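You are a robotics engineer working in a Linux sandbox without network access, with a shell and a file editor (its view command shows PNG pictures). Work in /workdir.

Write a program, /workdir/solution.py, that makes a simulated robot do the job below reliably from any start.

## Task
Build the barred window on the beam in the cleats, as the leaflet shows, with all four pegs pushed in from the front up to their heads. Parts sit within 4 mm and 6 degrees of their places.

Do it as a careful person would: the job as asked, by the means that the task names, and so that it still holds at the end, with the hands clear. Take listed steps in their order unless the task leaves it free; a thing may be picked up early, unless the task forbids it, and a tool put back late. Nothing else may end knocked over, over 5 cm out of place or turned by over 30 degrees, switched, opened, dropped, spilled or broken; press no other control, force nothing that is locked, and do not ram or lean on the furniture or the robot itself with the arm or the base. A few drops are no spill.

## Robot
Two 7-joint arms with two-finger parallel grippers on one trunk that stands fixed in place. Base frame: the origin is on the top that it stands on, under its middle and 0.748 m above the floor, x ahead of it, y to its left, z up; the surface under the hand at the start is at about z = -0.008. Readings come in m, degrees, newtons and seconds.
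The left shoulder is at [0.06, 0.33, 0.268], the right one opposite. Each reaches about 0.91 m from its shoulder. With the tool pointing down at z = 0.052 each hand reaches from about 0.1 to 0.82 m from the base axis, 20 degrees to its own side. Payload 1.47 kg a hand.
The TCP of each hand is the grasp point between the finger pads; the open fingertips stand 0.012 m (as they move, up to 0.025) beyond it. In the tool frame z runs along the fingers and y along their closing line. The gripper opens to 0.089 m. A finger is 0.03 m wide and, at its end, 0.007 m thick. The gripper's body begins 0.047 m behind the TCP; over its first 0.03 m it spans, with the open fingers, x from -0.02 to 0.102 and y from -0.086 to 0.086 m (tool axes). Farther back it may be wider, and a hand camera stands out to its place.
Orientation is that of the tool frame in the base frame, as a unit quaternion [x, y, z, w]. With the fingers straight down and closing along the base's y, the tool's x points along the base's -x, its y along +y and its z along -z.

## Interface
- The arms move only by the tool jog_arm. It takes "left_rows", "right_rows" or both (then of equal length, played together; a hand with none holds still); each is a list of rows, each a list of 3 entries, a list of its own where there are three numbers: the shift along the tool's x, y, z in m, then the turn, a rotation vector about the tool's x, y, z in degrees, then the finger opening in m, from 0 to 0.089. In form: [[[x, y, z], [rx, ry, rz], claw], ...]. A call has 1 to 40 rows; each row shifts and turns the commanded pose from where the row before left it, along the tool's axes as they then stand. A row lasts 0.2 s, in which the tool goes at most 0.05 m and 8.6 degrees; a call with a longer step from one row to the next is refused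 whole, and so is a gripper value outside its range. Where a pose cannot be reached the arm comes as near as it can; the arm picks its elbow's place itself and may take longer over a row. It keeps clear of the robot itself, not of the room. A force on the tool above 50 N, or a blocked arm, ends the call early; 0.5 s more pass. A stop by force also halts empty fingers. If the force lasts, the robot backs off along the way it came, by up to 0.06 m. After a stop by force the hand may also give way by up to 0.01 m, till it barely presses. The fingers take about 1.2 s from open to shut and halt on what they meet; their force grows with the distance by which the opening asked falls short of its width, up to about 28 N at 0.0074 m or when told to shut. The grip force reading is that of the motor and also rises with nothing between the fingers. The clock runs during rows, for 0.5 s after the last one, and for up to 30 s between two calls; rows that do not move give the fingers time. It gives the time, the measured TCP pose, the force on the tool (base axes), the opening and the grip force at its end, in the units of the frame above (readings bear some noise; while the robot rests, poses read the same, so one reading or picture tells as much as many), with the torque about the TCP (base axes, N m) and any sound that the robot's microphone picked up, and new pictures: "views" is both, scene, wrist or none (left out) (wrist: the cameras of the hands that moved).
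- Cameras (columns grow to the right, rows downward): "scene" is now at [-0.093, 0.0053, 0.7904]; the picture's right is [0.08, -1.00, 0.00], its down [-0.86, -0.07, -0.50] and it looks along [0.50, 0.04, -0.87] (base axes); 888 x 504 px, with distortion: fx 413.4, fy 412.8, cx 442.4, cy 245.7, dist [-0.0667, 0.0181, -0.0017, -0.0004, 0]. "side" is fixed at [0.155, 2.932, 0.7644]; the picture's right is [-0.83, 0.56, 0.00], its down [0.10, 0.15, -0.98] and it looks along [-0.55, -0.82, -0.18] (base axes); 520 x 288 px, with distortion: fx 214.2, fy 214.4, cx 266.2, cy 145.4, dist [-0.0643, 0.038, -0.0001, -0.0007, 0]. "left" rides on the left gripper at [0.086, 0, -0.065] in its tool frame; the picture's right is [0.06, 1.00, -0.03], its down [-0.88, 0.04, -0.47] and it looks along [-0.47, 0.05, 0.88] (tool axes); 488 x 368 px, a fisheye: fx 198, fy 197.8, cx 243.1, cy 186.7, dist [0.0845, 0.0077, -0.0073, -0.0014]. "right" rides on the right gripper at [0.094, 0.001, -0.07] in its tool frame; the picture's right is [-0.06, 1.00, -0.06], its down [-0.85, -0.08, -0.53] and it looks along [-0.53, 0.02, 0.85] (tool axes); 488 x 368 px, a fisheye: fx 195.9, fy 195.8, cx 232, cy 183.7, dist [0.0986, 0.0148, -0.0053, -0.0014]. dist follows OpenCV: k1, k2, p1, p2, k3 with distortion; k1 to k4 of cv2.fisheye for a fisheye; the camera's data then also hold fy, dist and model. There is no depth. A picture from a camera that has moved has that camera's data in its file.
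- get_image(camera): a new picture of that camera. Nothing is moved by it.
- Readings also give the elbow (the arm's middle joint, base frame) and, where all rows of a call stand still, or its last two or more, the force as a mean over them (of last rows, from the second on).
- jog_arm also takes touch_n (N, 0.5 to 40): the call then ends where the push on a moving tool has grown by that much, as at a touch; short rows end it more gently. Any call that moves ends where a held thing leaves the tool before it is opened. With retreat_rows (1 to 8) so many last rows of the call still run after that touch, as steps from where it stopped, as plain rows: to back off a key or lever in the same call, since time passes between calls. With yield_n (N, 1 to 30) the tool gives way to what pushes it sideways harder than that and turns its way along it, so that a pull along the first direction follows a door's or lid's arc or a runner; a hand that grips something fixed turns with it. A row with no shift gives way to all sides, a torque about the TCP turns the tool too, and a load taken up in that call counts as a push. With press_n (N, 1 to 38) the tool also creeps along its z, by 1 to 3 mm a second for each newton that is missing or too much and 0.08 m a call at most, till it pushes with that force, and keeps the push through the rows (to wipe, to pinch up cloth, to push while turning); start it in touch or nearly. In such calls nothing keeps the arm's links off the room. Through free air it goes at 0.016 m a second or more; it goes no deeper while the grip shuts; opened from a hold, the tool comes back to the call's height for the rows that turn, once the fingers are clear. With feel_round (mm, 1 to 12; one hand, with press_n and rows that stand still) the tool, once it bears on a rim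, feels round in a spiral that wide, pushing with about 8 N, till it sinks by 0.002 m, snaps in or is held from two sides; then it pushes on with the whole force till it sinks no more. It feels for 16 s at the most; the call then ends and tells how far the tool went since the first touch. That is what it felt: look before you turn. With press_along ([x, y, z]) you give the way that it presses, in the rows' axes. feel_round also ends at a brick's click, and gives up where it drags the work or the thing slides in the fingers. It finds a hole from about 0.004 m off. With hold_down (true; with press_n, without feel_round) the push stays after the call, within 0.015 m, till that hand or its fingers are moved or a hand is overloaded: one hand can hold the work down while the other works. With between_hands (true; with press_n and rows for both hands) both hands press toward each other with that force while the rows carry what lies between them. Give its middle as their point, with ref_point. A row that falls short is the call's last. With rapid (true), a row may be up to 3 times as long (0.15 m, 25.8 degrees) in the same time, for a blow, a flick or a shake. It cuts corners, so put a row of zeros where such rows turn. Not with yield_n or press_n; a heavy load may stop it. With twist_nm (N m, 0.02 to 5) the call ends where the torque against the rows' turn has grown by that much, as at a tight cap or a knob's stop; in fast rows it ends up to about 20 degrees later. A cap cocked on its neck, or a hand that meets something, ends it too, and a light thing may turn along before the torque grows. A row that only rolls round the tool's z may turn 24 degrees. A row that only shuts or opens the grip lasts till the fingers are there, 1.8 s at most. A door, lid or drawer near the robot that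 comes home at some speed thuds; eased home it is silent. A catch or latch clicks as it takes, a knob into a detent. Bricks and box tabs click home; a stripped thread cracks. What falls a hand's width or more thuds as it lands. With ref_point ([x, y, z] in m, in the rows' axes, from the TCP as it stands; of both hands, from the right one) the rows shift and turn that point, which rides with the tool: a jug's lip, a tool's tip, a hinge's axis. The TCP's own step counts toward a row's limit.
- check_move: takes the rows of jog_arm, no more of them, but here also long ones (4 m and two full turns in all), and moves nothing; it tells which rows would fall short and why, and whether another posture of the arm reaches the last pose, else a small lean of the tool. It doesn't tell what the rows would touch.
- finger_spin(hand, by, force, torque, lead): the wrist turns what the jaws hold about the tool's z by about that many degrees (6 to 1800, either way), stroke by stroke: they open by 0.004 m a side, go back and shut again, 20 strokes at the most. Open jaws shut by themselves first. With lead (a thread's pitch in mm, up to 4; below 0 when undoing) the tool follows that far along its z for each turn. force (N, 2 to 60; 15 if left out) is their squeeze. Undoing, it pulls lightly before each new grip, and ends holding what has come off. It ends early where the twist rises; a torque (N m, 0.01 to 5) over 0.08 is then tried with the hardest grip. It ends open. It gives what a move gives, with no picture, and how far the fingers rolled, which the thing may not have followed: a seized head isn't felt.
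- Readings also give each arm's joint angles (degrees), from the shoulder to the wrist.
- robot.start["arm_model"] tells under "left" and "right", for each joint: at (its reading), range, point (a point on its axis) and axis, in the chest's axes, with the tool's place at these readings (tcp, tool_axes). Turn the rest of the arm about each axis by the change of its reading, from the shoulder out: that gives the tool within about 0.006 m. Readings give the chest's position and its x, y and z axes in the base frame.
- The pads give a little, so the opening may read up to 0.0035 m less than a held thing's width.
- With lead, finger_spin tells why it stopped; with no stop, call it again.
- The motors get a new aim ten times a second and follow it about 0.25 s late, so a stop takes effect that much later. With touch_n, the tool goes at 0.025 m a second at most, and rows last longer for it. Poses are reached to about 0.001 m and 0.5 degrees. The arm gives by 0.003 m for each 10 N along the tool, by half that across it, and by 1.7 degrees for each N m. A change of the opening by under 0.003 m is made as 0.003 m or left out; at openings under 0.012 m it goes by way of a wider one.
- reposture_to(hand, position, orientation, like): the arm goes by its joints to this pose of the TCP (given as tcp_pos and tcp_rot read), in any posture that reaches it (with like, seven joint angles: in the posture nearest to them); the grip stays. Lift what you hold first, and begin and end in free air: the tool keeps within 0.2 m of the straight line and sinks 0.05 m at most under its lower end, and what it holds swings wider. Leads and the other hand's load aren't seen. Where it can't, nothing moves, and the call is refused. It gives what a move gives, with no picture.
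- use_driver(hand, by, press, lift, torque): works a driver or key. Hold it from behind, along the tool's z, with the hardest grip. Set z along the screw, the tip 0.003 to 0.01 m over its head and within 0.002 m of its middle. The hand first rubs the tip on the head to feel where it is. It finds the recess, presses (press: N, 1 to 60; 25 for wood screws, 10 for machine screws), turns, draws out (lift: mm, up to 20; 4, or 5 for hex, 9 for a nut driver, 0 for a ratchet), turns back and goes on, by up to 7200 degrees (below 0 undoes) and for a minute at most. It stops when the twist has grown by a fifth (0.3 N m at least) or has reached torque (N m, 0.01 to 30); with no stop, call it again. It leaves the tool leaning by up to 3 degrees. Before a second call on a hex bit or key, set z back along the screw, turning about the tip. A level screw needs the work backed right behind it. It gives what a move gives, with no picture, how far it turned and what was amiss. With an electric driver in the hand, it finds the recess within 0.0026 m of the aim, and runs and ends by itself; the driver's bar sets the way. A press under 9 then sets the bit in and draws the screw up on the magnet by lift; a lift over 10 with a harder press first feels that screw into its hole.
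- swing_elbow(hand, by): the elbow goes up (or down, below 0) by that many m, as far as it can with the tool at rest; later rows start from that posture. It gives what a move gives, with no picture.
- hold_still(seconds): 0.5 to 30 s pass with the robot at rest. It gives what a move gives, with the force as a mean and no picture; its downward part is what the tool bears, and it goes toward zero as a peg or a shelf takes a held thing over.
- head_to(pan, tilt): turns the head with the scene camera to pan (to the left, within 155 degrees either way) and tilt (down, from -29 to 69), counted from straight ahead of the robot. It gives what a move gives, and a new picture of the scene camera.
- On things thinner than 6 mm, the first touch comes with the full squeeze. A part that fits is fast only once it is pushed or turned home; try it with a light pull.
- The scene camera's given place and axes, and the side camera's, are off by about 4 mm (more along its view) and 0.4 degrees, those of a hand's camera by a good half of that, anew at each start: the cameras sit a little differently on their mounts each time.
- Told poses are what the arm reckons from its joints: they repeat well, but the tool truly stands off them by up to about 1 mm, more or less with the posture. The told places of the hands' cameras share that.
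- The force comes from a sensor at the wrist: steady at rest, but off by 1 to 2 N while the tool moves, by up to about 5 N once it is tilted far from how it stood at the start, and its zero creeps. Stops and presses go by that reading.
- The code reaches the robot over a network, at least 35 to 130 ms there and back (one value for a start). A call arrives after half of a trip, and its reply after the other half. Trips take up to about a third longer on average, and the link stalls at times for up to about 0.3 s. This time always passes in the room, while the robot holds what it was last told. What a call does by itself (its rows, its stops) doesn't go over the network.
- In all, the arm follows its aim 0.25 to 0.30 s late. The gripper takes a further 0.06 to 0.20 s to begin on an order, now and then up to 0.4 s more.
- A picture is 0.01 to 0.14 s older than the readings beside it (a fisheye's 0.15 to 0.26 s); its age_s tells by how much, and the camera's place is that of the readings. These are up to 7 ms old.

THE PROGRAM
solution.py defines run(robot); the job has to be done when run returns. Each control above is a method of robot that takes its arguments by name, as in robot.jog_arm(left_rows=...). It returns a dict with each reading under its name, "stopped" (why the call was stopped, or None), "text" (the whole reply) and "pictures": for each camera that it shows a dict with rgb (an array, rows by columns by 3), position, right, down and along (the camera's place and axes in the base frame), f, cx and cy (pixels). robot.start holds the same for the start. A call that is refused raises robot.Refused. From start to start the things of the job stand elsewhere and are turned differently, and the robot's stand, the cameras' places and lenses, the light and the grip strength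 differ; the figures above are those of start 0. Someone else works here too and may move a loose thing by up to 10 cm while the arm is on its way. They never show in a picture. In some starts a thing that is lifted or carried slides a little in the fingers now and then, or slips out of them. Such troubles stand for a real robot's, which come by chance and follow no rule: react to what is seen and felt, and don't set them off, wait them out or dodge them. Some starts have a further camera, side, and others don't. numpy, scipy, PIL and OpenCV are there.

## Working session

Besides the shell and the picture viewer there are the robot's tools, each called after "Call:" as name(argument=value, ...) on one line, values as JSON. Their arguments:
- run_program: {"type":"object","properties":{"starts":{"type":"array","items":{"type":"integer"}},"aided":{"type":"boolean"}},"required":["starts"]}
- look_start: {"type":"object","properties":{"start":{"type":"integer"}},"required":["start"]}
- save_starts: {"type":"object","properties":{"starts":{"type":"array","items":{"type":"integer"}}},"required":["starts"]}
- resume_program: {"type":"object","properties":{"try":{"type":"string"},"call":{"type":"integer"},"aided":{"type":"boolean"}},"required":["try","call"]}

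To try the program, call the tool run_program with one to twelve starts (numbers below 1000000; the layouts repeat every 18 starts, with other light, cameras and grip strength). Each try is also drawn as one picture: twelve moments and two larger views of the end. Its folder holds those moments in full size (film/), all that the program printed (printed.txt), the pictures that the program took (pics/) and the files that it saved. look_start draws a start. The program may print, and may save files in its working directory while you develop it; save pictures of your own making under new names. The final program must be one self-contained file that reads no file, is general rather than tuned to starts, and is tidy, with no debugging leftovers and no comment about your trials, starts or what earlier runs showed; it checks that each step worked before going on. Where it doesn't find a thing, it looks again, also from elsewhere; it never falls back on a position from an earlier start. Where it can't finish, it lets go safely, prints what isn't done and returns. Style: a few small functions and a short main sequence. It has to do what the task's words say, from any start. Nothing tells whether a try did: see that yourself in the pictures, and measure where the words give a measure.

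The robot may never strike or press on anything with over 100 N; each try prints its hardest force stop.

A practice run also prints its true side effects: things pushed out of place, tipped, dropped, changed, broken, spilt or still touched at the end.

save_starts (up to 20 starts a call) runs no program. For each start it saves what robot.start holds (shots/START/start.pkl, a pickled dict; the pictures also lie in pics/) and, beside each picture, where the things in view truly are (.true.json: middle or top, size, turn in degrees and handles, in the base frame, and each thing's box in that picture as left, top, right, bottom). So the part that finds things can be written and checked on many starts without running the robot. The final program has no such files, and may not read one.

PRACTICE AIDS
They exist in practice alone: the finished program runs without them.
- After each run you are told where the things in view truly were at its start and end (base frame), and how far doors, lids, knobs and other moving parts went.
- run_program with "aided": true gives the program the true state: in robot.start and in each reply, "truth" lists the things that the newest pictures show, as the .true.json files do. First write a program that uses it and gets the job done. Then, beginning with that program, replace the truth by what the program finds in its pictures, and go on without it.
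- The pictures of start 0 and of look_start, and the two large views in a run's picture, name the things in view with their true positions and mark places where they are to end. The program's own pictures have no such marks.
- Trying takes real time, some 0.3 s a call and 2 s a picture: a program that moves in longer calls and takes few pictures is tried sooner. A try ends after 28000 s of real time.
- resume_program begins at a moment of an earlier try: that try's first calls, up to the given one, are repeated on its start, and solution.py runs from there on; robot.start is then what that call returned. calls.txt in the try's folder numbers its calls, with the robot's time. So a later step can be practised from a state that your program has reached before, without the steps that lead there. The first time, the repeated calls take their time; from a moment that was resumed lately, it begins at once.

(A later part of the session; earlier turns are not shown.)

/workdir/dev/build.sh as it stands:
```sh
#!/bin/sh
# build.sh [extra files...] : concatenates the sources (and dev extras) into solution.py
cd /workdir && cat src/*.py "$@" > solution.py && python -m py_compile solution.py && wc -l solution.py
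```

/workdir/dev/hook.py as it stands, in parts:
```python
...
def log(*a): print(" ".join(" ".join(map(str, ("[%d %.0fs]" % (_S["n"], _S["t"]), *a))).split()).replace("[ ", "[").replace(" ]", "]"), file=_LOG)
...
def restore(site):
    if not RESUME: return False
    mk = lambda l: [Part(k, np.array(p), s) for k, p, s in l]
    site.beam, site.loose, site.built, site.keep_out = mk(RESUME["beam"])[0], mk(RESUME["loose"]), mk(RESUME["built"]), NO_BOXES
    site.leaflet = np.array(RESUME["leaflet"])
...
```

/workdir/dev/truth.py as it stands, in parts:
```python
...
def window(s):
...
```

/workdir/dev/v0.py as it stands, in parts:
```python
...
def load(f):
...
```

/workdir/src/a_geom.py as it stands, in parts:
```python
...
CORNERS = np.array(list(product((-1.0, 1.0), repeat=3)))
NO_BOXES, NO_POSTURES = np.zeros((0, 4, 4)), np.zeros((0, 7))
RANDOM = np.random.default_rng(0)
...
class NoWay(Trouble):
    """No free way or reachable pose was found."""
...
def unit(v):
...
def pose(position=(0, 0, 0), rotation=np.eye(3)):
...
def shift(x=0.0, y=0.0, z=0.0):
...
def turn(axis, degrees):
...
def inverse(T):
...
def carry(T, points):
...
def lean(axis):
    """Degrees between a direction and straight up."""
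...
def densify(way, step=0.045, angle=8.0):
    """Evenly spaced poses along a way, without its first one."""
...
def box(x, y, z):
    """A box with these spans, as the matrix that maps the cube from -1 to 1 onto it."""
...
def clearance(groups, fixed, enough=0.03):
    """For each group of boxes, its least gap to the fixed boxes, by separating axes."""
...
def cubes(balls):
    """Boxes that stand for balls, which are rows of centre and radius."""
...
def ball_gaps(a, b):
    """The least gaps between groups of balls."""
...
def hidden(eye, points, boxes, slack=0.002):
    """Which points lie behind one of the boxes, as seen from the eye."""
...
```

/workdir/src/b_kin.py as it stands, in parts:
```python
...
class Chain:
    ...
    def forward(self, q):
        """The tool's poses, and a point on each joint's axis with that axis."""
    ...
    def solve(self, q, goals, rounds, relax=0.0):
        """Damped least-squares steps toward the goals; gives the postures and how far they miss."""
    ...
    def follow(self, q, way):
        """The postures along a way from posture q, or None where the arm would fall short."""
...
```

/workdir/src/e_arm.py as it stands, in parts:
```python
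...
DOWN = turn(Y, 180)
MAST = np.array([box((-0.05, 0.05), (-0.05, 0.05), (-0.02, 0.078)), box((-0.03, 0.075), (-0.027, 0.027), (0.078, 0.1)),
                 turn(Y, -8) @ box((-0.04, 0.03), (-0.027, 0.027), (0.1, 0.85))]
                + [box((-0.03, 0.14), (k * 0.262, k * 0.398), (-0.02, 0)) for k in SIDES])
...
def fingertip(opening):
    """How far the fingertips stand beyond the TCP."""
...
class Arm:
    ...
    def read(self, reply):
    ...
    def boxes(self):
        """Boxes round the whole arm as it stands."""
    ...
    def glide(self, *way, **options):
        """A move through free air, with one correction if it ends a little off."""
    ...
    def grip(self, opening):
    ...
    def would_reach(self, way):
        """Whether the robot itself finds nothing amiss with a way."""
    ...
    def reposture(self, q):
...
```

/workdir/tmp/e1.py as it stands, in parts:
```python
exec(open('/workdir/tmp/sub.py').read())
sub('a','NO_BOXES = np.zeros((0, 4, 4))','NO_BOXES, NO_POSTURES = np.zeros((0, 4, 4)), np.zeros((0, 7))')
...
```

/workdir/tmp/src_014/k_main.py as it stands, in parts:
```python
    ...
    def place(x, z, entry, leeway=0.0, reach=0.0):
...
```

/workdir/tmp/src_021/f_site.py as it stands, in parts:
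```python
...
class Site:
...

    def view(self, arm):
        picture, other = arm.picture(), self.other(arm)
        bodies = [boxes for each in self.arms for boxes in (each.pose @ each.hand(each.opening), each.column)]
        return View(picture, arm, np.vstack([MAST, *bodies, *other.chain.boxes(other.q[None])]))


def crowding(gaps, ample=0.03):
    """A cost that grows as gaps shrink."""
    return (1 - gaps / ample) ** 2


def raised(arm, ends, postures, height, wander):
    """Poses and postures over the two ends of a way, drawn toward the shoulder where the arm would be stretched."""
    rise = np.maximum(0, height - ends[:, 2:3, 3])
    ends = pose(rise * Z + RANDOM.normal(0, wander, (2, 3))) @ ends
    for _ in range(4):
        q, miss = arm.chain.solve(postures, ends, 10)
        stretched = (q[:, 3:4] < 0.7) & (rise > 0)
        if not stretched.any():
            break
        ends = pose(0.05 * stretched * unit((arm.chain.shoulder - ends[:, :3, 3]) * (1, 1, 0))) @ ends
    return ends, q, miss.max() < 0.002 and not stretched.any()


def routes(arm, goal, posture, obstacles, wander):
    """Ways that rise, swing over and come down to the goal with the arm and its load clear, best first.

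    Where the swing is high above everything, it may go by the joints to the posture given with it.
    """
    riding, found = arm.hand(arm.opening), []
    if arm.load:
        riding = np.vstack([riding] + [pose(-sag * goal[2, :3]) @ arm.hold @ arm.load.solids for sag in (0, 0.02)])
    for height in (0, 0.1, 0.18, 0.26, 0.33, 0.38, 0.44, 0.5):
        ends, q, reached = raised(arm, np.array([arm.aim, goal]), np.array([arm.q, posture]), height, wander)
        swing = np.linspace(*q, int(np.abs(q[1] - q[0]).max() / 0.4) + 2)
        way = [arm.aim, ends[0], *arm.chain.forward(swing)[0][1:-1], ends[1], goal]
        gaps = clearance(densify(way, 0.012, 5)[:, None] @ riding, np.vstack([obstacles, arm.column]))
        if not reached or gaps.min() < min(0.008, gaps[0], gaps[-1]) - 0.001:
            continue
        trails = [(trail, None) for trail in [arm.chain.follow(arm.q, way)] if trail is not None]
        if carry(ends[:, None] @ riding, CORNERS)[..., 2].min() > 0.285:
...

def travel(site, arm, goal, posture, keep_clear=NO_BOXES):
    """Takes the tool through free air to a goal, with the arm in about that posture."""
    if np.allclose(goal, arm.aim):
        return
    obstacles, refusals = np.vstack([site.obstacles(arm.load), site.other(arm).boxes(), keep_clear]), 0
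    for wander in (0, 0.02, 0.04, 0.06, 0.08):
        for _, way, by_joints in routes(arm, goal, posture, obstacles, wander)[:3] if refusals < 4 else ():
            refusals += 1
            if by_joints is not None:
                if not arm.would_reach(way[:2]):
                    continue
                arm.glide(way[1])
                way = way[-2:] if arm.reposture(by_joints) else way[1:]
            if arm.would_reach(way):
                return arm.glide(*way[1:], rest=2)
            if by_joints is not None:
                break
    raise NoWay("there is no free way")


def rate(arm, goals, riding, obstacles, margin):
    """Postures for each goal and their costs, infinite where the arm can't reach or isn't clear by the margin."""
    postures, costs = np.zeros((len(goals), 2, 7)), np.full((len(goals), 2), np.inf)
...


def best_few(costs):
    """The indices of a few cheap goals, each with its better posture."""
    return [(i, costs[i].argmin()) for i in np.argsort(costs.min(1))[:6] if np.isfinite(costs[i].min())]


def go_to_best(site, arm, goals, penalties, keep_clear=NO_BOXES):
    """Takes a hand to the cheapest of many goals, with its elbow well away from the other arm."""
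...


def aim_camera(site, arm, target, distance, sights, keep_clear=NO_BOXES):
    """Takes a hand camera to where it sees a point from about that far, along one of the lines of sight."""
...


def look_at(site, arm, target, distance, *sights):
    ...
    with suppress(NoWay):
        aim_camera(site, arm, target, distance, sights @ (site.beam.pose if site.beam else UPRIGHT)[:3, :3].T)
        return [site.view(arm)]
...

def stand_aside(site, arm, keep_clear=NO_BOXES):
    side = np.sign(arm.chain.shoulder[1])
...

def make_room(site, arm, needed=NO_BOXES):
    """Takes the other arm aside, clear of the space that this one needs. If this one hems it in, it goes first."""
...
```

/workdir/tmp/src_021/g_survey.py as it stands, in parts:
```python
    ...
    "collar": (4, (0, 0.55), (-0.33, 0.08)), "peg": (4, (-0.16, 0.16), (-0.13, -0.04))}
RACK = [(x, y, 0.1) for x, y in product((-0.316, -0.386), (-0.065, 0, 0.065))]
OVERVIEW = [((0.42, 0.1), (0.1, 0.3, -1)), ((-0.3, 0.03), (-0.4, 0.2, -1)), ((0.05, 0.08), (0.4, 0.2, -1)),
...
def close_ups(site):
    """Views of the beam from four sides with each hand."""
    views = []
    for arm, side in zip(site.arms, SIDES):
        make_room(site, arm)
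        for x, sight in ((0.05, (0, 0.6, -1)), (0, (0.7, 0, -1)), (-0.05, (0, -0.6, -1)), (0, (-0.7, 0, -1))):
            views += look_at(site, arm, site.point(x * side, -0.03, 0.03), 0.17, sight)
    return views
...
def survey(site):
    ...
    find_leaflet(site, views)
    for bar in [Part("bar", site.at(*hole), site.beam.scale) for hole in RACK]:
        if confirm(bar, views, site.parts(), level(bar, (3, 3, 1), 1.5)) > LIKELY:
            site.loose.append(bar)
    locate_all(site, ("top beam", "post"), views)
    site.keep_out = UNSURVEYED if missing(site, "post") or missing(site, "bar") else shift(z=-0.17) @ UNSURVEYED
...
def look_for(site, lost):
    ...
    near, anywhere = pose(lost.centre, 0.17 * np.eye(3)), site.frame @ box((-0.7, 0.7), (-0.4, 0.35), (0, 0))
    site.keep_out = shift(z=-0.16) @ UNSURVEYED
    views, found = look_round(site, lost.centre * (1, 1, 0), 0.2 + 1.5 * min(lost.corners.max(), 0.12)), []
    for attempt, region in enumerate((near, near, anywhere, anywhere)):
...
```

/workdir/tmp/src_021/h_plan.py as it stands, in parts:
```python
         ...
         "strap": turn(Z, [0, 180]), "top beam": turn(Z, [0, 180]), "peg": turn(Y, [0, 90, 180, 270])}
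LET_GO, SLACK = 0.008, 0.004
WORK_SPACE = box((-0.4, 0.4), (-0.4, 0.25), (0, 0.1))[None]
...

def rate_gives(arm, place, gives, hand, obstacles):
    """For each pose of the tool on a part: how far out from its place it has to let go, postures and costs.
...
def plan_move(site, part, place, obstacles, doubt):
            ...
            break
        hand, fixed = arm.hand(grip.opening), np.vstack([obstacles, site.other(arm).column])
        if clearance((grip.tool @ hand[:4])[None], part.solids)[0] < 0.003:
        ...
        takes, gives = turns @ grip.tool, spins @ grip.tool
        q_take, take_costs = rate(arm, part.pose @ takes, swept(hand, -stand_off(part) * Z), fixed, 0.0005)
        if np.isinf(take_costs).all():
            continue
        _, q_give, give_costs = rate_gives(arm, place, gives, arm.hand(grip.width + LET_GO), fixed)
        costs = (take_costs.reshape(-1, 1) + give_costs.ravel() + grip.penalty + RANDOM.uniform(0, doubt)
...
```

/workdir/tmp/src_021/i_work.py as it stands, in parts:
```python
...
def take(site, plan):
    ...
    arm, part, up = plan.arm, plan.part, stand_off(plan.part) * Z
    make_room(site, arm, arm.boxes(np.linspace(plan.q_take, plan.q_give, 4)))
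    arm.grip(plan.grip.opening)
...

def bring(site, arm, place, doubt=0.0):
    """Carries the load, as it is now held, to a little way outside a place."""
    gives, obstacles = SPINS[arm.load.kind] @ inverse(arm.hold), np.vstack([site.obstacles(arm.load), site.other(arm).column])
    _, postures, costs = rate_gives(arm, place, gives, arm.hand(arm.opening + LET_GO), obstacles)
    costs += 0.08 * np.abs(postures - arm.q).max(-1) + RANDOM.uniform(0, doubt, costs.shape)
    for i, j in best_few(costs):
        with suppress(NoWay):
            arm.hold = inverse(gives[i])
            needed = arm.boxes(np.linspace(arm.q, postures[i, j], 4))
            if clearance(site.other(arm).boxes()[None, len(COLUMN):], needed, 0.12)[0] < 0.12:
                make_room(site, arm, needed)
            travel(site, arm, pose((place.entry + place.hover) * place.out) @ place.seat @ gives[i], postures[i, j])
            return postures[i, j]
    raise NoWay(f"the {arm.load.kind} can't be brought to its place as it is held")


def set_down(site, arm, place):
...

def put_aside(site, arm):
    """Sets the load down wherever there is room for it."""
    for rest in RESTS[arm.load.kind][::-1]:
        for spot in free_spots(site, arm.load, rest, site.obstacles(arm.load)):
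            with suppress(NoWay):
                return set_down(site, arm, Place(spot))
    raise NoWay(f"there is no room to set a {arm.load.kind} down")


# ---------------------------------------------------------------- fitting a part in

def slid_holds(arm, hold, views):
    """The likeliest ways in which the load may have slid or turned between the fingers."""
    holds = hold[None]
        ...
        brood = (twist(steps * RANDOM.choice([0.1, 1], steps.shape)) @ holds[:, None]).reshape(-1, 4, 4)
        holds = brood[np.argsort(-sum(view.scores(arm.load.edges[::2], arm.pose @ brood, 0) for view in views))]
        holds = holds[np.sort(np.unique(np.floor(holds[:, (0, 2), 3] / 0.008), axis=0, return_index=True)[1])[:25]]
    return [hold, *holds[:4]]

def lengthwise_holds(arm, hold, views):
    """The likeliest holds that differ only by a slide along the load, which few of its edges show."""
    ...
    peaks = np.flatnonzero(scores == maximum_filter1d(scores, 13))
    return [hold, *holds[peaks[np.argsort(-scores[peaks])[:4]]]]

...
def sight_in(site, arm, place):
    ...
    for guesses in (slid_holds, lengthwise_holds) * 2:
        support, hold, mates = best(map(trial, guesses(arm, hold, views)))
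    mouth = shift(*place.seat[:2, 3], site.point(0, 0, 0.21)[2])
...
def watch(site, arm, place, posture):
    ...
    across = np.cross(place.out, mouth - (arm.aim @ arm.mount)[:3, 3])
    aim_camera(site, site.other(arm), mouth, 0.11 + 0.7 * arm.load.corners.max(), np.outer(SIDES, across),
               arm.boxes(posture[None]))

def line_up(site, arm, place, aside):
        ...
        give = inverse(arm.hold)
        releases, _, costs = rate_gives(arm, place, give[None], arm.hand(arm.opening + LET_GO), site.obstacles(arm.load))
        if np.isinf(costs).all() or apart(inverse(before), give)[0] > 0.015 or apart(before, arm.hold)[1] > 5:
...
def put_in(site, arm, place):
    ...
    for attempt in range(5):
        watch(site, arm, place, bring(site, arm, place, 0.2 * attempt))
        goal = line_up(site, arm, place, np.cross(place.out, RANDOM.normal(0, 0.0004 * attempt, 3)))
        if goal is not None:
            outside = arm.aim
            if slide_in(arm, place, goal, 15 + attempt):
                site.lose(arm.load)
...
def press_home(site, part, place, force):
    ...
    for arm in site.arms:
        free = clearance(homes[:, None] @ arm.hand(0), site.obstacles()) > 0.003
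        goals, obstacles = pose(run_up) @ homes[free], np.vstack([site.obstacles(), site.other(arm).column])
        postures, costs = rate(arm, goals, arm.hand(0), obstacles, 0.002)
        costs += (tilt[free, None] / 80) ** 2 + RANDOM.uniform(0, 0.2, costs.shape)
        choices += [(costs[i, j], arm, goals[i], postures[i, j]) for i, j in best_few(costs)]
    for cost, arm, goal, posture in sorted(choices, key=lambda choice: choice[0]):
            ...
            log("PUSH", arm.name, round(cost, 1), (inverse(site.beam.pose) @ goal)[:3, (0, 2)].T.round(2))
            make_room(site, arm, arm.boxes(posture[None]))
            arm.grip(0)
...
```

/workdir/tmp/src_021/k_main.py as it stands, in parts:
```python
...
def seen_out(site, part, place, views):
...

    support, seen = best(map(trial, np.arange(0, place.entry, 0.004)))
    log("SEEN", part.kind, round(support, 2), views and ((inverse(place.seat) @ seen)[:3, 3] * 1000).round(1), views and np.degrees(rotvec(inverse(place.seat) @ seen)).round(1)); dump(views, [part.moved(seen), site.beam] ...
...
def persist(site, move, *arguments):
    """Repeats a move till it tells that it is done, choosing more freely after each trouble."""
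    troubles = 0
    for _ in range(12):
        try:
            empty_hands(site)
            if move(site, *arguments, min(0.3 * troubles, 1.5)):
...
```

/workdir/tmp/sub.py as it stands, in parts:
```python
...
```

```bash
cd /workdir && cat > tmp/e2.py <<'E'
exec(open('/workdir/tmp/sub.py').read())
redef('f','view','''
    def view(self, arm):
        picture, other = arm.picture(), self.other(arm)
        return View(picture, arm, np.vstack([MAST, arm.column, arm.pose @ arm.hand(arm.opening), other.boxes()]))


class Space:
    """What an arm has to keep clear of: things in the room, the robot's trunk, and the other arm in some postures."""

    def __init__(self, site, arm, things, postures=NO_POSTURES):
        other = site.other(arm)
        self.arm, self.things, self.balls, links = arm, things, other.stem, NO_BOXES
        if len(postures):
            self.things = np.vstack([things, *(other.chain.forward(postures)[0][:, None] @ other.riding())])
            self.balls = np.vstack([other.stem, *other.balls(postures)])
            links = np.vstack(cubes(other.chain.links(postures)[1]))
        self.boxes = np.vstack([self.things, arm.column, other.column, links])

    def hand_gaps(self, poses, riding):
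        return clearance(poses.reshape(-1, 1, 4, 4) @ riding, self.boxes).reshape(poses.shape[:-2])

    def arm_gaps(self, q):
        """The room that there is to spare round the arm in each posture."""
        balls = self.arm.balls(q)
        own = np.min([ball_gaps(balls, self.balls), ball_gaps(balls[:, FOREARM_ON], self.arm.stem),
                      ball_gaps(balls[:, FOREARM_ON], balls[:, SHOULDER])], 0)
        return np.minimum(own - 0.02, clearance(cubes(balls[:, ELBOW_TO_WRIST]), self.things, 0.045) - 0.015)

    def rate(self, goals, hand, margin, *approaches):
        """Two postures for each goal and their costs, infinite where the arm can't reach or isn't clear by the margin.

        The same has to hold at the poses from which the goals are approached.
        """
        chain, postures, costs = self.arm.chain, np.zeros((len(goals), 2, 7)), np.full((len(goals), 2), np.inf)
        gaps = self.hand_gaps(np.array([goals, *approaches]), hand).min(0)
        if gaps.max(initial=-1) > margin:
            postures[gaps > margin], costs[gaps > margin] = chain.postures(goals[gaps > margin])
        i, j = np.nonzero(np.isfinite(costs))
        if len(i):
            room = self.arm_gaps(postures[i, j])
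            for poses in approaches:
                q, miss = chain.solve(postures[i, j], poses[i], 4)
                room = np.where(miss < 0.002, np.minimum(room, self.arm_gaps(q)), -1)
            refusals = (np.abs(postures[i, j, None] - self.arm.refused).max(-1) < 0.2).sum(1)
            costs[i, j] += np.where(room > margin - 0.008, 1.5 * crowding(room) + crowding(gaps[i]) + refusals, np.inf)
        return postures, costs
''')
sub('f','(q[:, 3:4] < 0.7)','(q[:, 3:4] < 0.8)')
redef('f','routes','''
def routes(space, goal, posture, wander):
    """Ways that rise, swing over and come down to the goal with the arm and its load clear, best first.

    Where the swing is high above everything, it may go by the joints to the posture given with it.
    """
    arm, found = space.arm, []
    riding = np.vstack([arm.riding(), pose(-0.02 * goal[2, :3]) @ arm.hold @ arm.load.solids if arm.load else NO_BOXES])
    for height in (0, 0.1, 0.18, 0.26, 0.33, 0.38, 0.44, 0.5):
        ends, q, reached = raised(arm, np.array([arm.aim, goal]), np.array([arm.q, posture]), height, wander)
        swing = np.linspace(*q, int(np.abs(q[1] - q[0]).max() / 0.4) + 2)
        way = [arm.aim, ends[0], *arm.chain.forward(swing)[0][1:-1], ends[1], goal]
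        gaps = space.hand_gaps(densify(way, 0.012, 5), riding)
        if not reached or gaps.min() < min(0.008, gaps[0], gaps[-1]) - 0.001:
            continue
        trails = [(trail, None) for trail in [arm.chain.follow(arm.q, way)] if trail is not None]
        if carry(ends[:, None] @ riding, CORNERS)[..., 2].min() > 0.285:
            trails.append((np.vstack([arm.q, swing, posture]), q[1]))
        for trail, by_joints in trails:
            room = space.arm_gaps(trail)
            if room.min() > min(-0.01, room[0] - 0.003):
                cost = (1 + 30 * crowding(gaps)).sum() + 100 * crowding(room[1:]).max() + 10 * (by_joints is not None)
                found.append((cost + 150 * np.abs(trail[-1] - posture).max() ** 2, way, by_joints))
    return sorted(found, key=lambda route: route[0])
''')
redef('f','travel','''
def travel(site, arm, goal, posture, keep_clear=NO_BOXES):
    """Takes the tool through free air to a goal, with the arm in about that posture."""
    if np.allclose(goal, arm.aim):
        return
    space = Space(site, arm, np.vstack([site.obstacles(), keep_clear]), site.other(arm).q[None])
    for wander in (0, 0.02, 0.04, 0.06, 0.08, 0.1):
        for _, way, by_joints in routes(space, goal, posture, wander)[:1 if wander else 3]:
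            if by_joints is not None:
                if not arm.would_reach(way[:2]):
                    continue
                arm.glide(way[1])
                way = way[-2:] if arm.reposture(by_joints) else way[1:]
            if arm.would_reach(way):
                return arm.glide(*way[1:], rest=2)
            if by_joints is not None:
                break
    log("NOWAY", arm.name, np.degrees(posture).round(), space.arm_gaps(np.array([arm.q, posture])).round(3))
    arm.refused = np.vstack([arm.refused, posture])
    raise NoWay("there is no free way")
''')
redef('f','rate','') if 0 else None
s=open('/workdir/src/f_site.py').read(); a=s.index('\ndef rate(arm'); b=s.index('\ndef best_few'); open('/workdir/src/f_site.py','w').write(s[:a]+s[b:])
redef('f','go_to_best','''
def go_to_best(site, arm, goals, penalties, coming):
    """Takes a hand to a cheap one of many goals, well clear of the other arm now and in its coming postures."""
    space = Space(site, arm, site.obstacles(), np.vstack([site.other(arm).q, coming]))
    order = np.argsort(penalties - 0.7 * RANDOM.gumbel(size=len(goals)))[:2500]
    order = order[space.hand_gaps(goals[order], arm.riding()) > 0.015]
    for tried in np.array_split(order, len(order) // 800 + 1):
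        postures, costs = space.rate(goals[tried], arm.riding(), 0.015)
        fine = np.isfinite(costs)
        if fine.any():
            costs[fine] += 3 * crowding(np.minimum(ball_gaps(arm.balls(postures[fine])[:, ELBOW], space.balls), 0.2), 0.2)
        for i, j in best_few(costs + penalties[tried, None] + 0.12 * np.abs(postures - arm.q).max(-1))[:3]:
            with suppress(NoWay):
                log("goto", arm.name, "%.1f %.1f" % (costs[i, j], penalties[tried[i]]), len(order), fine.sum())
                return travel(site, arm, goals[tried[i]], postures[i, j])
    raise NoWay("there is no place for the hand")
''')
redef('f','aim_camera','''
def aim_camera(site, arm, points, distance, sights, coming=NO_POSTURES):
    """Takes a hand camera to where it sees some points from about that far, along one of the lines of sight."""
    yaw, tilt, aside, factor = RANDOM.uniform((0, -90, -0.8, 0), (360, 45, 0.8, 1), (12000, 4)).T
    turned, gaze = turn(Z, yaw) @ turn(Y, 180 - tilt), turn(Y, -20)[:3, 2]
    rays = distance * (1 + 1.4 * factor[:, None] ** 2) * carry(turned, unit(gaze + aside[:, None, None] * Y))[:, 0]
    goals = np.vstack([arm.aim[None], pose(points[0] - rays) @ turned @ pose(-arm.mount[:3, 3])])
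    rays = points[0] - (goals @ arm.mount)[:, :3, 3]
    screens = np.vstack([MAST, arm.column, site.other(arm).boxes()] + [part.cores() for part in site.parts()])
    penalties = (1.5 * np.abs(np.linalg.norm(rays, axis=1) / distance - 1) + 4 * (1 - unit(rays) @ unit(sights).T).min(1)
                 + ((unit(rays)[:, None] @ goals[:, :3, :3])[:, 0] - gaze) ** 2 @ (6, 2.5, 4))
    penalties[0] -= 0.3
    near = np.linalg.norm(goals[:, :3, 3] - 0.25 * goals[:, :3, 2] - arm.chain.shoulder, axis=1) < 0.71
    penalties[near] += 3 * sum(hidden(point, points[0] - rays[near], screens) for point in points)
    go_to_best(site, arm, goals[near & (penalties < 9)], penalties[near & (penalties < 9)], coming)
''')
sub('f','''        aim_camera(site, arm, target, distance, sights @''','''        points = target + np.outer((0, 0.012, -0.012), Y)
        aim_camera(site, arm, points, distance, sights @''')
redef('f','stand_aside','''
def stand_aside(site, arm, coming=NO_POSTURES):
    side = np.sign(arm.chain.shoulder[1])
    bearing, reach, yaw = np.array(list(product(range(-40, 161, 20), (0.3, 0.42, 0.54), range(0, 360, 60)))).T
    goals = pose(arm.chain.shoulder) @ turn(Z, side * bearing) @ pose(np.outer(reach, X) + 0.1 * Z) @ turn(Z, yaw) @ DOWN
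    away = np.linalg.norm((goals[:, :3, 3] - site.beam.centre)[:, :2], axis=1)
    go_to_best(site, arm, goals, 6 * np.maximum(0, 0.5 - away) + (bearing > 120), coming)
''')
redef('f','make_room','''
def make_room(site, arm, coming=NO_POSTURES):
    """Takes the other arm aside, clear of this one's coming postures. If this one hems it in, it goes first."""
    try:
        stand_aside(site, site.other(arm), coming)
    except NoWay:
        stand_aside(site, arm)
        stand_aside(site, site.other(arm), coming)
''')
redef('h','rate_gives','''
def rate_gives(space, place, gives, opening):
    """For each pose of the tool on a part: how far out from its place it has to let go, postures and costs.

    Once the part is in the hand, less room will do.
    """
    outs, slack = np.arange(0, place.entry + place.hover + 0.002, 0.003), SLACK * bool(space.arm.load)
    way, hand = pose(outs[:, None] * place.out)[:, None] @ place.seat @ gives, space.arm.hand(opening + LET_GO)
    blocked = space.hand_gaps(way, hand) + slack / 4 < (0.002 if place.entry else 0)
    last = np.minimum(np.maximum.accumulate(blocked[::-1]).sum(0), len(outs) - 1)
    goals, costs = way[last, np.arange(len(gives))], np.full((len(gives), 2), np.inf)
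    postures, near = np.zeros((len(gives), 2, 7)), outs[last] <= place.leeway + slack
    postures[near], costs[near] = space.rate(goals[near], hand, -slack / 4, way[-1, near])
    costs += (outs[last] / (place.leeway + SLACK) + 0.3 * (lean(-goals[:, :3, 2]) / 90) ** 2)[:, None]
    return outs[last], postures, costs
''')
sub('h','''hand, fixed = arm.hand(grip.opening), np.vstack([obstacles, site.other(arm).column])''','''hand, space = arm.hand(grip.opening), Space(site, arm, obstacles)''')
sub('h','''rate(arm, part.pose @ takes, swept(hand, -stand_off(part) * Z), fixed, 0.0005)''','''space.rate(part.pose @ takes, hand, 0.0005, shift(z=stand_off(part)) @ part.pose @ takes)''')
sub('h','''rate_gives(arm, place, gives, arm.hand(grip.width + LET_GO), fixed)''','''rate_gives(space, place, gives, grip.width)''')
sub('i','''make_room(site, arm, arm.boxes(np.linspace(plan.q_take, plan.q_give, 4)))''','''make_room(site, arm, np.array([plan.q_take, plan.q_give]))''')
redef('i','bring','''
def bring(site, arm, place, doubt=0.0):
    """Carries the load, as it is now held, to a little way outside a place. Gives the posture for letting go."""
    gives, other = SPINS[arm.load.kind] @ inverse(arm.hold), site.other(arm)
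    _, postures, costs = rate_gives(Space(site, arm, site.obstacles()), place, gives, arm.opening)
    costs += 0.08 * np.abs(postures - arm.q).max(-1) + RANDOM.uniform(0, doubt, costs.shape)
    for i, j in best_few(costs):
        with suppress(NoWay):
            arm.hold, coming = inverse(gives[i]), np.linspace(arm.q, postures[i, j], 4)
            if ball_gaps(arm.balls(coming), other.balls(other.q[None])).min() < 0.12:
                with suppress(NoWay):
                    stand_aside(site, other, coming)
            travel(site, arm, pose((place.entry + place.hover) * place.out) @ place.seat @ gives[i], postures[i, j])
            return postures[i, j]
    raise NoWay(f"the {arm.load.kind} can't be brought to its place as it is held")
''')
sub('i','''    aim_camera(site, site.other(arm), mouth, 0.11 + 0.7 * arm.load.corners.max(), np.outer(SIDES, across),
               arm.boxes(posture[None]))''','''    aim_camera(site, site.other(arm), mouth + np.outer((0, 0.015, 0.035), place.out), 0.11 + 0.7 * arm.load.corners.max(),
               np.outer(SIDES, across), posture[None])''')
sub('i','''rate_gives(arm, place, give[None], arm.hand(arm.opening + LET_GO), site.obstacles(arm.load))''','''rate_gives(Space(site, arm, site.obstacles()), place, give[None], arm.opening)''')
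sub('i','''        free = clearance(homes[:, None] @ arm.hand(0), site.obstacles()) > 0.003
        goals, obstacles = pose(run_up) @ homes[free], np.vstack([site.obstacles(), site.other(arm).column])
        postures, costs = rate(arm, goals, arm.hand(0), obstacles, 0.002)
        costs += (tilt[free, None] / 80) ** 2 + RANDOM.uniform(0, 0.2, costs.shape)
        choices += [(costs[i, j], arm, goals[i], postures[i, j]) for i, j in best_few(costs)]''','''        postures, costs = Space(site, arm, site.obstacles()).rate(homes, arm.hand(0), 0.003, pose(run_up) @ homes)
        costs += (tilt[:, None] / 80) ** 2 + RANDOM.uniform(0, 0.2, costs.shape)
        choices += [(costs[i, j], arm, pose(run_up) @ homes[i], postures[i, j]) for i, j in best_few(costs)]''')
sub('i','make_room(site, arm, arm.boxes(posture[None]))','make_room(site, arm, posture[None])')
E
python tmp/e2.py && cat > tmp/a7.py <<'E'
exec(open('/workdir/tmp/a3.py').read())
by=collections.defaultdict(list)
for p in P:
    st=types.SimpleNamespace(other=lambda a:p['o'])
    sp=Space(st,p['arm'],MAST,p['qo'][None]); g=sp.arm_gaps(p['q'][None])[0]
    h=sp.hand_gaps(p['arm'].chain.forward(p['q'][None])[0],p['arm'].hand(0.03))[0]
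    by[p['why'],p['what']].append((round(1000*min(g,h))))
for k in by: print(k,len(by[k]),np.percentile(by[k],[0,5,25,50,75,95,100]))
E
OMP_NUM_THREADS=1 python tmp/a7.py; ls runs/*/state_* | awk -F/ '{if(!($2 in s)){s[$2]=1; printf "%s/%s ", $2,substr($3,7,4)}}'
```

```text
('body', 'own') 72 [-32.   -27.   -16.    -5.5    0.25  12.35  25.  ]
('free', 'far') 30 [ 8. 30. 30. 30. 30. 30. 30.]
('arm', 'other') 69 [-37.  -27.2 -18.  -11.    0.    5.   21. ]
('body', 'other') 14 [-11.    -9.7   -4.75   3.     8.    10.35  11.  ]
('body', 'mast') 19 [-39.  -31.8 -27.  -22.  -19.  -12.2  -5. ]
('free', 'own') 22 [-9.   -7.95  3.    5.    7.    8.   20.  ]
('free', 'hand') 3 [30. 30. 30. 30. 30. 30. 30.]
('arm', 'far') 2 [-7.  -6.9 -6.5 -6.  -5.5 -5.1 -5. ]
('arm', 'hand') 2 [-28.   -27.65 -26.25 -24.5  -22.75 -21.35 -21.  ]
('free', 'other') 1 [30. 30. 30. 30. 30. 30. 30.]
011_start12/0057 011_start13/0065 011_start2/0063 012_start12/0070 012_start2/0082 012_start31/0088 012_start9/0075 013_start2/0075 013_start30/0070 013_start31/0084 013_start9/0078 014_start2/0075 014_start30/0070 014_start31/0084 017_start31/0657 019_start31/0869 020_start31/0683 021_start36/0067 021_start37/0077 021_start38/0066 021_start39/0073 021_start40/0081 021_start41/0078 021_start42/0090 021_start43/0072 021_start44/0075 021_start45/0066 021_start46/0077 021_start47/0063 022_start0/0069 022_start1/0078 
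```

```bash
cd /workdir && sed -i 's/round(1000\*min(g,h))/round(1000*g)/' tmp/a7.py && OMP_NUM_THREADS=1 python tmp/a7.py; python - <<'E'
import json,glob
for s in (11,29,0,6):
    for t in json.load(open(f'/workdir/shots/{s}/pics/000_scene.true.json')) if isinstance(json.load(open(f'/workdir/shots/{s}/pics/000_scene.true.json')),list) else json.load(open(f'/workdir/shots/{s}/pics/000_scene.true.json')).get('things',[]):
        if 'post' in t['name'] or 'bottom' in t['name']: print(s,{k:v for k,v in t.items() if k not in('box',)})
E
```

```text
('body', 'own') 72 [-13.   -10.    -6.    -2.     2.    12.35  25.  ]
('free', 'far') 30 [13. 30. 30. 30. 30. 30. 30.]
('arm', 'other') 69 [-25.  -12.2  -7.   -2.    3.   14.   27. ]
('body', 'other') 14 [-5.   -5.   -3.5   4.    8.   10.35 11.  ]
('body', 'mast') 19 [ 0.   0.9  6.5 22.  30.  30.  30. ]
('free', 'own') 22 [-7.  -2.9  4.   6.5  7.   8.  20. ]
('free', 'hand') 3 [30. 30. 30. 30. 30. 30. 30.]
('arm', 'far') 2 [3.  3.2 4.  5.  6.  6.8 7. ]
('arm', 'hand') 2 [-23.  -22.9 -22.5 -22.  -21.5 -21.1 -21. ]
('free', 'other') 1 [30. 30. 30. 30. 30. 30. 30.]
11 {'name': 'teak window post', 'centre': [0.499, -0.549, 0.112], 'size': [0.036, 0.05, 0.209], 'yaw': 105.0, 'tilt': 0, 'foot_top_z': [0.008, 0.216]}
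11 {'name': 'teak window post', 'centre': [0.557, -0.794, 0.024], 'size': [0.036, 0.05, 0.209], 'yaw': -150.0, 'tilt': 90, 'foot_top_z': [-0.001, 0.049]}
29 {'name': 'teak window post', 'centre': [0.499, -0.549, 0.112], 'size': [0.036, 0.05, 0.209], 'yaw': 105.0, 'tilt': 0, 'foot_top_z': [0.008, 0.216]}
29 {'name': 'teak window post', 'centre': [0.557, -0.794, 0.024], 'size': [0.036, 0.05, 0.209], 'yaw': -150.0, 'tilt': 90, 'foot_top_z': [-0.001, 0.049]}
0 {'name': 'teak window post', 'centre': [0.41, -0.361, 0.014], 'size': [0.033, 0.046, 0.195], 'yaw': 97.0, 'tilt': 89, 'foot_top_z': [-0.008, 0.035]}
0 {'name': 'teak window post', 'centre': [0.457, -0.246, 0.098], 'size': [0.033, 0.046, 0.195], 'yaw': -16.0, 'tilt': 0, 'foot_top_z': [0.001, 0.196]}
6 {'name': 'teak window post', 'centre': [0.168, -0.124, 0.102], 'size': [0.035, 0.049, 0.204], 'yaw': 113.0, 'tilt': 0, 'foot_top_z': [-0.001, 0.204]}
6 {'name': 'teak window post', 'centre': [0.24, -0.256, 0.017], 'size': [0.035, 0.049, 0.204], 'yaw': -105.0, 'tilt': 90, 'foot_top_z': [-0.001, 0.035]}
```

```bash
cd /workdir && cat > tmp/e3.py <<'E'
exec(open('/workdir/tmp/sub.py').read())
# C
sub('g','''RACK = [(x, y, 0.1) for x, y in product((-0.316, -0.386), (-0.065, 0, 0.065))]''','''RACKS = ([("bar", x, y, 0.1) for x, y in product((-0.316, -0.386), (-0.065, 0, 0.065))]
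         + [("post", x, 0.083, 0.106) for x in (0.32, 0.389)])''')
sub('g','''    for bar in [Part("bar", site.at(*hole), site.beam.scale) for hole in RACK]:
        if confirm(bar, views, site.parts(), level(bar, (3, 3, 1), 1.5)) > LIKELY:
            site.loose.append(bar)
''','''    for kind, *hole in RACKS:
        part = Part(kind, site.at(*hole), site.beam.scale)
        score = confirm(part, views, site.parts(), level(part, (3, 3, 1), 1.5)); log("rack", kind, round(score, 2))
        if score > (LIKELY if kind == "bar" else SURE):
            site.loose.append(part)
''')
# B, E
sub('k','''        views = []
        for arm, side in zip(site.arms, SIDES):
            views += look_at(site, arm, place_of(site, step).seat[:3, 3], 0.15 + 0.5 * part.corners.max(),
                             (-0.6 * side, 1, -0.7), (-0.6 * side, -1, -0.7))
''','''        views, place = [], place_of(site, step)
        site.keep_out = swept(place.seat @ part.solids, (place.leeway + SLACK) * place.out)
        for arm, side in zip(site.arms, SIDES):
            views += look_at(site, arm, place.seat[:3, 3], 0.15 + 0.5 * part.corners.max(),
                             (-0.6 * side, 1, -0.7), (-0.6 * side, -1, -0.7))
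''')
sub('k','''            return False
        if out < 0.0025:''','''            return False
        site.keep_out = NO_BOXES
        if out < 0.0025 or part.kind == "bar":  # a bar that stands upright in its hole has dropped home''')
sub('k','''np.arange(0, place.entry, 0.004)))''','''[0] if part.kind == "bar" else np.arange(0, place.entry, 0.004)))''')
sub('g','''    site.keep_out = shift(z=-0.16) @ UNSURVEYED
''','''    site.keep_out = np.vstack([site.keep_out, shift(z=-0.16) @ UNSURVEYED])
''')
sub('k','for _ in range(12):','for _ in range(20):')
sub('k','''    troubles = 0
''','''    troubles = 0
    for arm in site.arms:
        arm.refused = NO_POSTURES
''')
# F
redef('i','put_aside','''
def put_aside(site, arm):
    """Sets the load down wherever there is room for it, as flat as the hand allows."""
    tools = turn(Y, np.arange(90, 271, 2))
    rests, hands = tools @ arm.hold, tools[:, None] @ arm.hand(arm.opening + LET_GO)
    feet = np.minimum(carry(rests, arm.load.corners)[..., 2].min(1), carry(hands, CORNERS)[..., 2].min((1, 2)) - 0.002)
    heights = rests[:, 2, 3] - feet + 0.005 * tools[:, 2, 2]
    for rest in rests[np.argsort(heights)[[0, 3, 8, 15, 25]], :3, :3]:
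        for spot in free_spots(site, arm.load, pose(rotation=rest), site.obstacles()):
            with suppress(NoWay):
                return set_down(site, arm, Place(spot, leeway=0.02))
    raise NoWay(f"there is no room to set a {arm.load.kind} down")
''')
# D
sub('i','''def slid_holds(arm, hold, views):''','''def possible(site, arm, holds):
    """Those of the holds in which the load is between the pads and reaches into no other part."""
    pads = shift(z=fingertip(arm.opening)) @ box((-0.014, 0.014), (-0.001, 0.001), (-0.04, 0))[None]
    loads = holds[:, None] @ arm.load.solids
    return holds[(clearance(loads, pads, 0.001) < 0) & (clearance(arm.pose @ loads, site.solids(), 0.0) > -0.004)]


def slid_holds(site, arm, hold, views):''')
sub('i','''        holds = brood[np.argsort(-sum(view.scores(arm.load.edges[::2], arm.pose @ brood, 0) for view in views))]
''','''        brood = np.vstack([hold[None], possible(site, arm, brood)])
        holds = brood[np.argsort(-sum(view.scores(arm.load.edges[::2], arm.pose @ brood, 0) for view in views))]
''')
sub('i','def lengthwise_holds(arm,','def lengthwise_holds(site, arm,')
sub('i','''*holds[peaks[np.argsort(-scores[peaks])[:4]]]]''','''*possible(site, arm, holds[peaks[np.argsort(-scores[peaks])]])[:4]]''')
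sub('i','guesses(arm, hold, views)','guesses(site, arm, hold, views)')
# E, G
sub('h','''LET_GO, SLACK''','''FORCES = {"post": 15, "bar": 7, "collar": 7, "strap": 9, "top beam": 15, "peg": 15}  # with which parts are fitted in
LET_GO, SLACK''')
sub('i','15 + attempt','FORCES[arm.load.kind] + attempt')
sub('i','''        watch(site, arm, place, bring(site, arm, place, 0.2 * attempt))
''','''        posture = bring(site, arm, place, 0.2 * attempt)
        try:
            watch(site, arm, place, posture)
        except NoWay:
            log("NO WATCHER")
            if attempt < 2:
                arm.refused = np.vstack([arm.refused, posture])
                continue
''')
E
python tmp/e3.py; python - <<'E'
exec(open('/workdir/dev/lib.py').read())
W,sc,a=TR.window(11); print(a,sc,(inverse(W)@[0.499,-0.549,0.112,1])/sc)
E
cat > tmp/sv.py <<'E'

STEPS = []
E
dev/build.sh tmp/sv.py dev/hook.py
```

```text
-78.32945801485292 0.9926829268292683 [0.314  0.0822 0.1046 1.0074]
1747 solution.py
```

Call:
run_program(starts=[11,14,15,16,17], aided=true)

```text
start 11: the program ran to its end; ended at 129 s after 73 calls; force stops 0; side effects: none; picture: runs/025_start11/film.png
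truly, at the start (base frame, m): teak window post middle [0.499, -0.549, 0.112], turned 105.0 degrees; teak window post middle [0.557, -0.794, 0.024], turned -150.0 degrees; grey window bar middle [0.215, 0.102, 0.107], turned -148.0 degrees; grey window bar middle [0.278, 0.115, 0.107], turned -23.0 degrees; grey window bar middle [0.342, 0.128, 0.107], turned 158.0 degrees; grey window bar middle [0.229, 0.034, 0.107], turned 146.0 degrees; grey window bar middle [0.293, 0.047, 0.107], turned -28.0 degrees; grey window bar middle [0.356, 0.06, 0.107], turned 152.0 degrees; black bar collar middle [0.34, -0.457, 0.03], turned -20.0 degrees; black bar collar middle [0.199, -0.476, 0.021], turned 52.0 degrees; black tie strap middle [0.487, -0.078, 0.025], turned 105.0 degrees; black bar collar middle [0.364, -0.676, 0.03], turned 157.0 degrees; black bar collar middle [0.398, -0.664, 0.03], turned -138.0 degrees; black tie strap middle [0.554, -0.378, 0.025], turned -86.0 degrees; teak top beam middle [0.446, -0.232, 0.028], turned 99.0 degrees; bamboo peg middle [0.273, -0.193, 0.016], turned -29.0 degrees
truly, at the end (base frame, m): teak window post middle [0.499, -0.549, 0.112], turned 105.0 degrees; teak window post middle [0.557, -0.794, 0.024], turned -150.0 degrees; grey window bar middle [0.215, 0.102, 0.107], turned -148.0 degrees; grey window bar middle [0.278, 0.115, 0.107], turned -23.0 degrees; grey window bar middle [0.342, 0.128, 0.107], turned 158.0 degrees; grey window bar middle [0.229, 0.034, 0.107], turned 146.0 degrees; grey window bar middle [0.293, 0.047, 0.107], turned -28.0 degrees; grey window bar middle [0.356, 0.06, 0.107], turned 152.0 degrees; black bar collar middle [0.34, -0.457, 0.03], turned -20.0 degrees; black bar collar middle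 [0.199, -0.476, 0.021], turned 52.0 degrees; black tie strap middle [0.487, -0.078, 0.025], turned 105.0 degrees; black bar collar middle [0.364, -0.676, 0.03], turned 157.0 degrees; black bar collar middle [0.398, -0.664, 0.03], turned -138.0 degrees; black tie strap middle [0.554, -0.378, 0.025], turned -86.0 degrees; teak top beam middle [0.446, -0.232, 0.028], turned 99.0 degrees; bamboo peg middle [0.273, -0.193, 0.016], turned -29.0 degrees
built 0 calls 73 robot 129s real 200s cpu 69s

start 14: the program ran to its end; ended at 151 s after 78 calls; force stops 0; side effects: none; picture: runs/025_start14/film.png
truly, at the start (base frame, m): teak window post middle [0.329, -0.147, 0.051], turned 82.0 degrees; teak window post middle [0.425, -0.252, 0.049], turned 125.0 degrees; grey window bar middle [0.185, 0.448, 0.093], turned 128.0 degrees; grey window bar middle [0.245, 0.456, 0.093], turned -55.0 degrees; grey window bar middle [0.304, 0.463, 0.093], turned -1.0 degrees; grey window bar middle [0.193, 0.383, 0.093], turned 40.0 degrees; grey window bar middle [0.253, 0.391, 0.093], turned -75.0 degrees; grey window bar middle [0.313, 0.399, 0.093], turned -89.0 degrees; black bar collar middle [0.27, -0.159, 0.02], turned -172.0 degrees; black bar collar middle [0.176, -0.081, 0.012], turned 103.0 degrees; black tie strap middle [0.422, 0.268, 0.016], turned -85.0 degrees; black bar collar middle [0.238, -0.349, 0.012], turned -109.0 degrees; black bar collar middle [0.343, -0.292, 0.02], turned 79.0 degrees; black tie strap middle [0.462, -0.027, 0.016], turned 84.0 degrees; teak top beam middle [0.383, 0.103, 0.018], turned 96.0 degrees; bamboo peg middle [0.209, 0.179, 0.007], turned -113.0 degrees
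truly, at the end (base frame, m): teak window post middle [0.329, -0.147, 0.051], turned 82.0 degrees; teak window post middle [0.425, -0.252, 0.049], turned 125.0 degrees; grey window bar middle [0.185, 0.448, 0.093], turned 128.0 degrees; grey window bar middle [0.245, 0.456, 0.093], turned -55.0 degrees; grey window bar middle [0.304, 0.463, 0.093], turned -1.0 degrees; grey window bar middle [0.193, 0.383, 0.093], turned 40.0 degrees; grey window bar middle [0.253, 0.391, 0.093], turned -75.0 degrees; grey window bar middle [0.313, 0.399, 0.093], turned -89.0 degrees; black bar collar middle [0.27, -0.159, 0.02], turned -172.0 degrees; black bar collar middle [0.176, -0.081, 0.012], turned 103.0 degrees; black tie strap middle [0.422, 0.268, 0.016], turned -85.0 degrees; black bar collar middle [0.238, -0.349, 0.012], turned -109.0 degrees; black bar collar middle [0.343, -0.292, 0.02], turned 79.0 degrees; black tie strap middle [0.462, -0.027, 0.016], turned 84.0 degrees; teak top beam middle [0.383, 0.103, 0.018], turned 96.0 degrees; bamboo peg middle [0.209, 0.179, 0.007], turned -113.0 degrees
built 0 calls 78 robot 150s real 196s cpu 60s

start 15: the program ran to its end; ended at 129 s after 80 calls; force stops 0; side effects: none; picture: runs/025_start15/film.png
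truly, at the start (base frame, m): teak window post middle [0.407, -0.192, 0.099], turned 80.0 degrees; teak window post middle [0.294, -0.484, 0.009], turned -109.0 degrees; grey window bar middle [0.346, 0.414, 0.095], turned 10.0 degrees; grey window bar middle [0.406, 0.404, 0.095], turned 56.0 degrees; grey window bar middle [0.467, 0.394, 0.095], turned 158.0 degrees; grey window bar middle [0.335, 0.349, 0.095], turned 148.0 degrees; grey window bar middle [0.395, 0.339, 0.095], turned -8.0 degrees; grey window bar middle [0.456, 0.328, 0.095], turned -105.0 degrees; black bar collar middle [0.233, -0.181, 0.021], turned -80.0 degrees; black bar collar middle [0.142, -0.105, 0.013], turned 15.0 degrees; black tie strap middle [0.519, 0.162, 0.016], turned 86.0 degrees; black bar collar middle [0.187, -0.368, 0.013], turned -171.0 degrees; black bar collar middle [0.249, -0.396, 0.001], turned 169.0 degrees; black tie strap middle [0.477, -0.13, 0.016], turned 79.0 degrees; teak top beam middle [0.427, 0.038, 0.019], turned 85.0 degrees; bamboo peg middle [0.289, 0.144, 0.008], turned -119.0 degrees
truly, at the end (base frame, m): teak window post middle [0.407, -0.192, 0.099], turned 80.0 degrees; teak window post middle [0.294, -0.484, 0.009], turned -109.0 degrees; grey window bar middle [0.346, 0.414, 0.095], turned 10.0 degrees; grey window bar middle [0.406, 0.404, 0.095], turned 56.0 degrees; grey window bar middle [0.467, 0.394, 0.095], turned 158.0 degrees; grey window bar middle [0.335, 0.349, 0.095], turned 148.0 degrees; grey window bar middle [0.395, 0.339, 0.095], turned -8.0 degrees; grey window bar middle [0.456, 0.328, 0.095], turned -105.0 degrees; black bar collar middle [0.233, -0.181, 0.021], turned -80.0 degrees; black tie strap middle [0.519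, 0.162, 0.016], turned 86.0 degrees; black bar collar middle [0.187, -0.368, 0.013], turned -171.0 degrees; black bar collar middle [0.249, -0.396, 0.001], turned 169.0 degrees; black tie strap middle [0.477, -0.13, 0.016], turned 79.0 degrees; teak top beam middle [0.427, 0.038, 0.019], turned 85.0 degrees; bamboo peg middle [0.289, 0.144, 0.008], turned -119.0 degrees; bamboo peg middle [0.279, 0.084, 0.008], turned -104.0 degrees
built 0 calls 80 robot 129s real 182s cpu 57s

start 16: the program ran to its end; ended at 138 s after 74 calls; force stops 0; side effects: none; picture: runs/025_start16/film.png
truly, at the start (base frame, m): teak window post middle [0.446, -0.672, 0.109], turned 124.0 degrees; teak window post middle [0.565, -0.624, 0.109], turned 65.0 degrees; grey window bar middle [0.189, 0.033, 0.104], turned 175.0 degrees; grey window bar middle [0.251, 0.047, 0.104], turned -36.0 degrees; grey window bar middle [0.312, 0.061, 0.104], turned 0.0 degrees; grey window bar middle [0.204, -0.034, 0.104], turned -9.0 degrees; grey window bar middle [0.266, -0.02, 0.104], turned -117.0 degrees; grey window bar middle [0.328, -0.006, 0.104], turned 93.0 degrees; black bar collar middle [0.309, -0.586, 0.028], turned 85.0 degrees; black bar collar middle [0.094, -0.443, 0.019], turned -104.0 degrees; black tie strap middle [0.455, -0.137, 0.023], turned -77.0 degrees; black bar collar middle [0.36, -0.711, 0.028], turned 169.0 degrees; black bar collar middle [0.236, -0.766, 0.019], turned 174.0 degrees; black tie strap middle [0.526, -0.436, 0.023], turned -96.0 degrees; teak top beam middle [0.427, -0.297, 0.026], turned 100.0 degrees; bamboo peg middle [0.241, -0.248, 0.014], turned -138.0 degrees
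truly, at the end (base frame, m): teak window post middle [0.446, -0.672, 0.109], turned 124.0 degrees; teak window post middle [0.565, -0.624, 0.109], turned 65.0 degrees; grey window bar middle [0.189, 0.033, 0.104], turned 175.0 degrees; grey window bar middle [0.251, 0.047, 0.104], turned -36.0 degrees; grey window bar middle [0.312, 0.061, 0.104], turned 0.0 degrees; grey window bar middle [0.204, -0.034, 0.104], turned -9.0 degrees; grey window bar middle [0.266, -0.02, 0.104], turned -117.0 degrees; grey window bar middle [0.328, -0.006, 0.104], turned 93.0 degrees; black bar collar middle [0.309, -0.586, 0.028], turned 85.0 degrees; black bar collar middle [0.094, -0.443, 0.019], turned -104.0 degrees; black tie strap middle [0.455, -0.137, 0.023], turned -77.0 degrees; black bar collar middle [0.36, -0.711, 0.028], turned 169.0 degrees; black bar collar middle [0.236, -0.766, 0.019], turned 174.0 degrees; black tie strap middle [0.526, -0.436, 0.023], turned -96.0 degrees; teak top beam middle [0.427, -0.297, 0.026], turned 100.0 degrees; bamboo peg middle [0.241, -0.248, 0.014], turned -138.0 degrees
built 0 calls 74 robot 138s real 184s cpu 51s

start 17: the program ran to its end; ended at 131 s after 80 calls; force stops 0; side effects: none; picture: runs/025_start17/film.png
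truly, at the start (base frame, m): teak window post middle [0.412, -0.175, 0.024], turned 81.0 degrees; teak window post middle [0.273, -0.295, 0.022], turned -19.0 degrees; grey window bar middle [0.29, 0.606, 0.1], turned -106.0 degrees; grey window bar middle [0.351, 0.601, 0.1], turned 83.0 degrees; grey window bar middle [0.411, 0.597, 0.1], turned -96.0 degrees; grey window bar middle [0.285, 0.541, 0.1], turned -84.0 degrees; grey window bar middle [0.346, 0.536, 0.1], turned 50.0 degrees; grey window bar middle [0.406, 0.531, 0.1], turned 66.0 degrees; black bar collar middle [0.121, 0.069, 0.019], turned 102.0 degrees; black tie strap middle [0.492, 0.375, 0.023], turned -74.0 degrees; black bar collar middle [0.148, -0.13, 0.019], turned -34.0 degrees; black bar collar middle [0.266, -0.129, 0.028], turned -78.0 degrees; black tie strap middle [0.465, 0.09, 0.023], turned 82.0 degrees; teak top beam middle [0.4, 0.24, 0.026], turned 90.0 degrees; bamboo peg middle [0.26, 0.329, 0.015], turned -126.0 degrees; bamboo peg middle [0.257, 0.284, 0.015], turned -71.0 degrees
truly, at the end (base frame, m): teak window post middle [0.412, -0.175, 0.024], turned 81.0 degrees; teak window post middle [0.273, -0.295, 0.022], turned -19.0 degrees; grey window bar middle [0.29, 0.606, 0.1], turned -106.0 degrees; grey window bar middle [0.351, 0.601, 0.1], turned 83.0 degrees; grey window bar middle [0.411, 0.597, 0.1], turned -96.0 degrees; grey window bar middle [0.285, 0.541, 0.1], turned -84.0 degrees; grey window bar middle [0.346, 0.536, 0.1], turned 50.0 degrees; grey window bar middle [0.406, 0.531, 0.1], turned 66.0 degrees; black bar collar middle [0.121, 0.069, 0.019], turned 102.0 degrees; black bar collar middle [0.058, 0.227, 0.019], turned -43.0 degrees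; black tie strap middle [0.492, 0.375, 0.023], turned -74.0 degrees; black bar collar middle [0.148, -0.13, 0.019], turned -34.0 degrees; black bar collar middle [0.266, -0.129, 0.028], turned -78.0 degrees; black tie strap middle [0.465, 0.09, 0.023], turned 82.0 degrees; teak top beam middle [0.4, 0.24, 0.026], turned 90.0 degrees; bamboo peg middle [0.26, 0.329, 0.015], turned -126.0 degrees
built 0 calls 80 robot 131s real 163s cpu 42s
```

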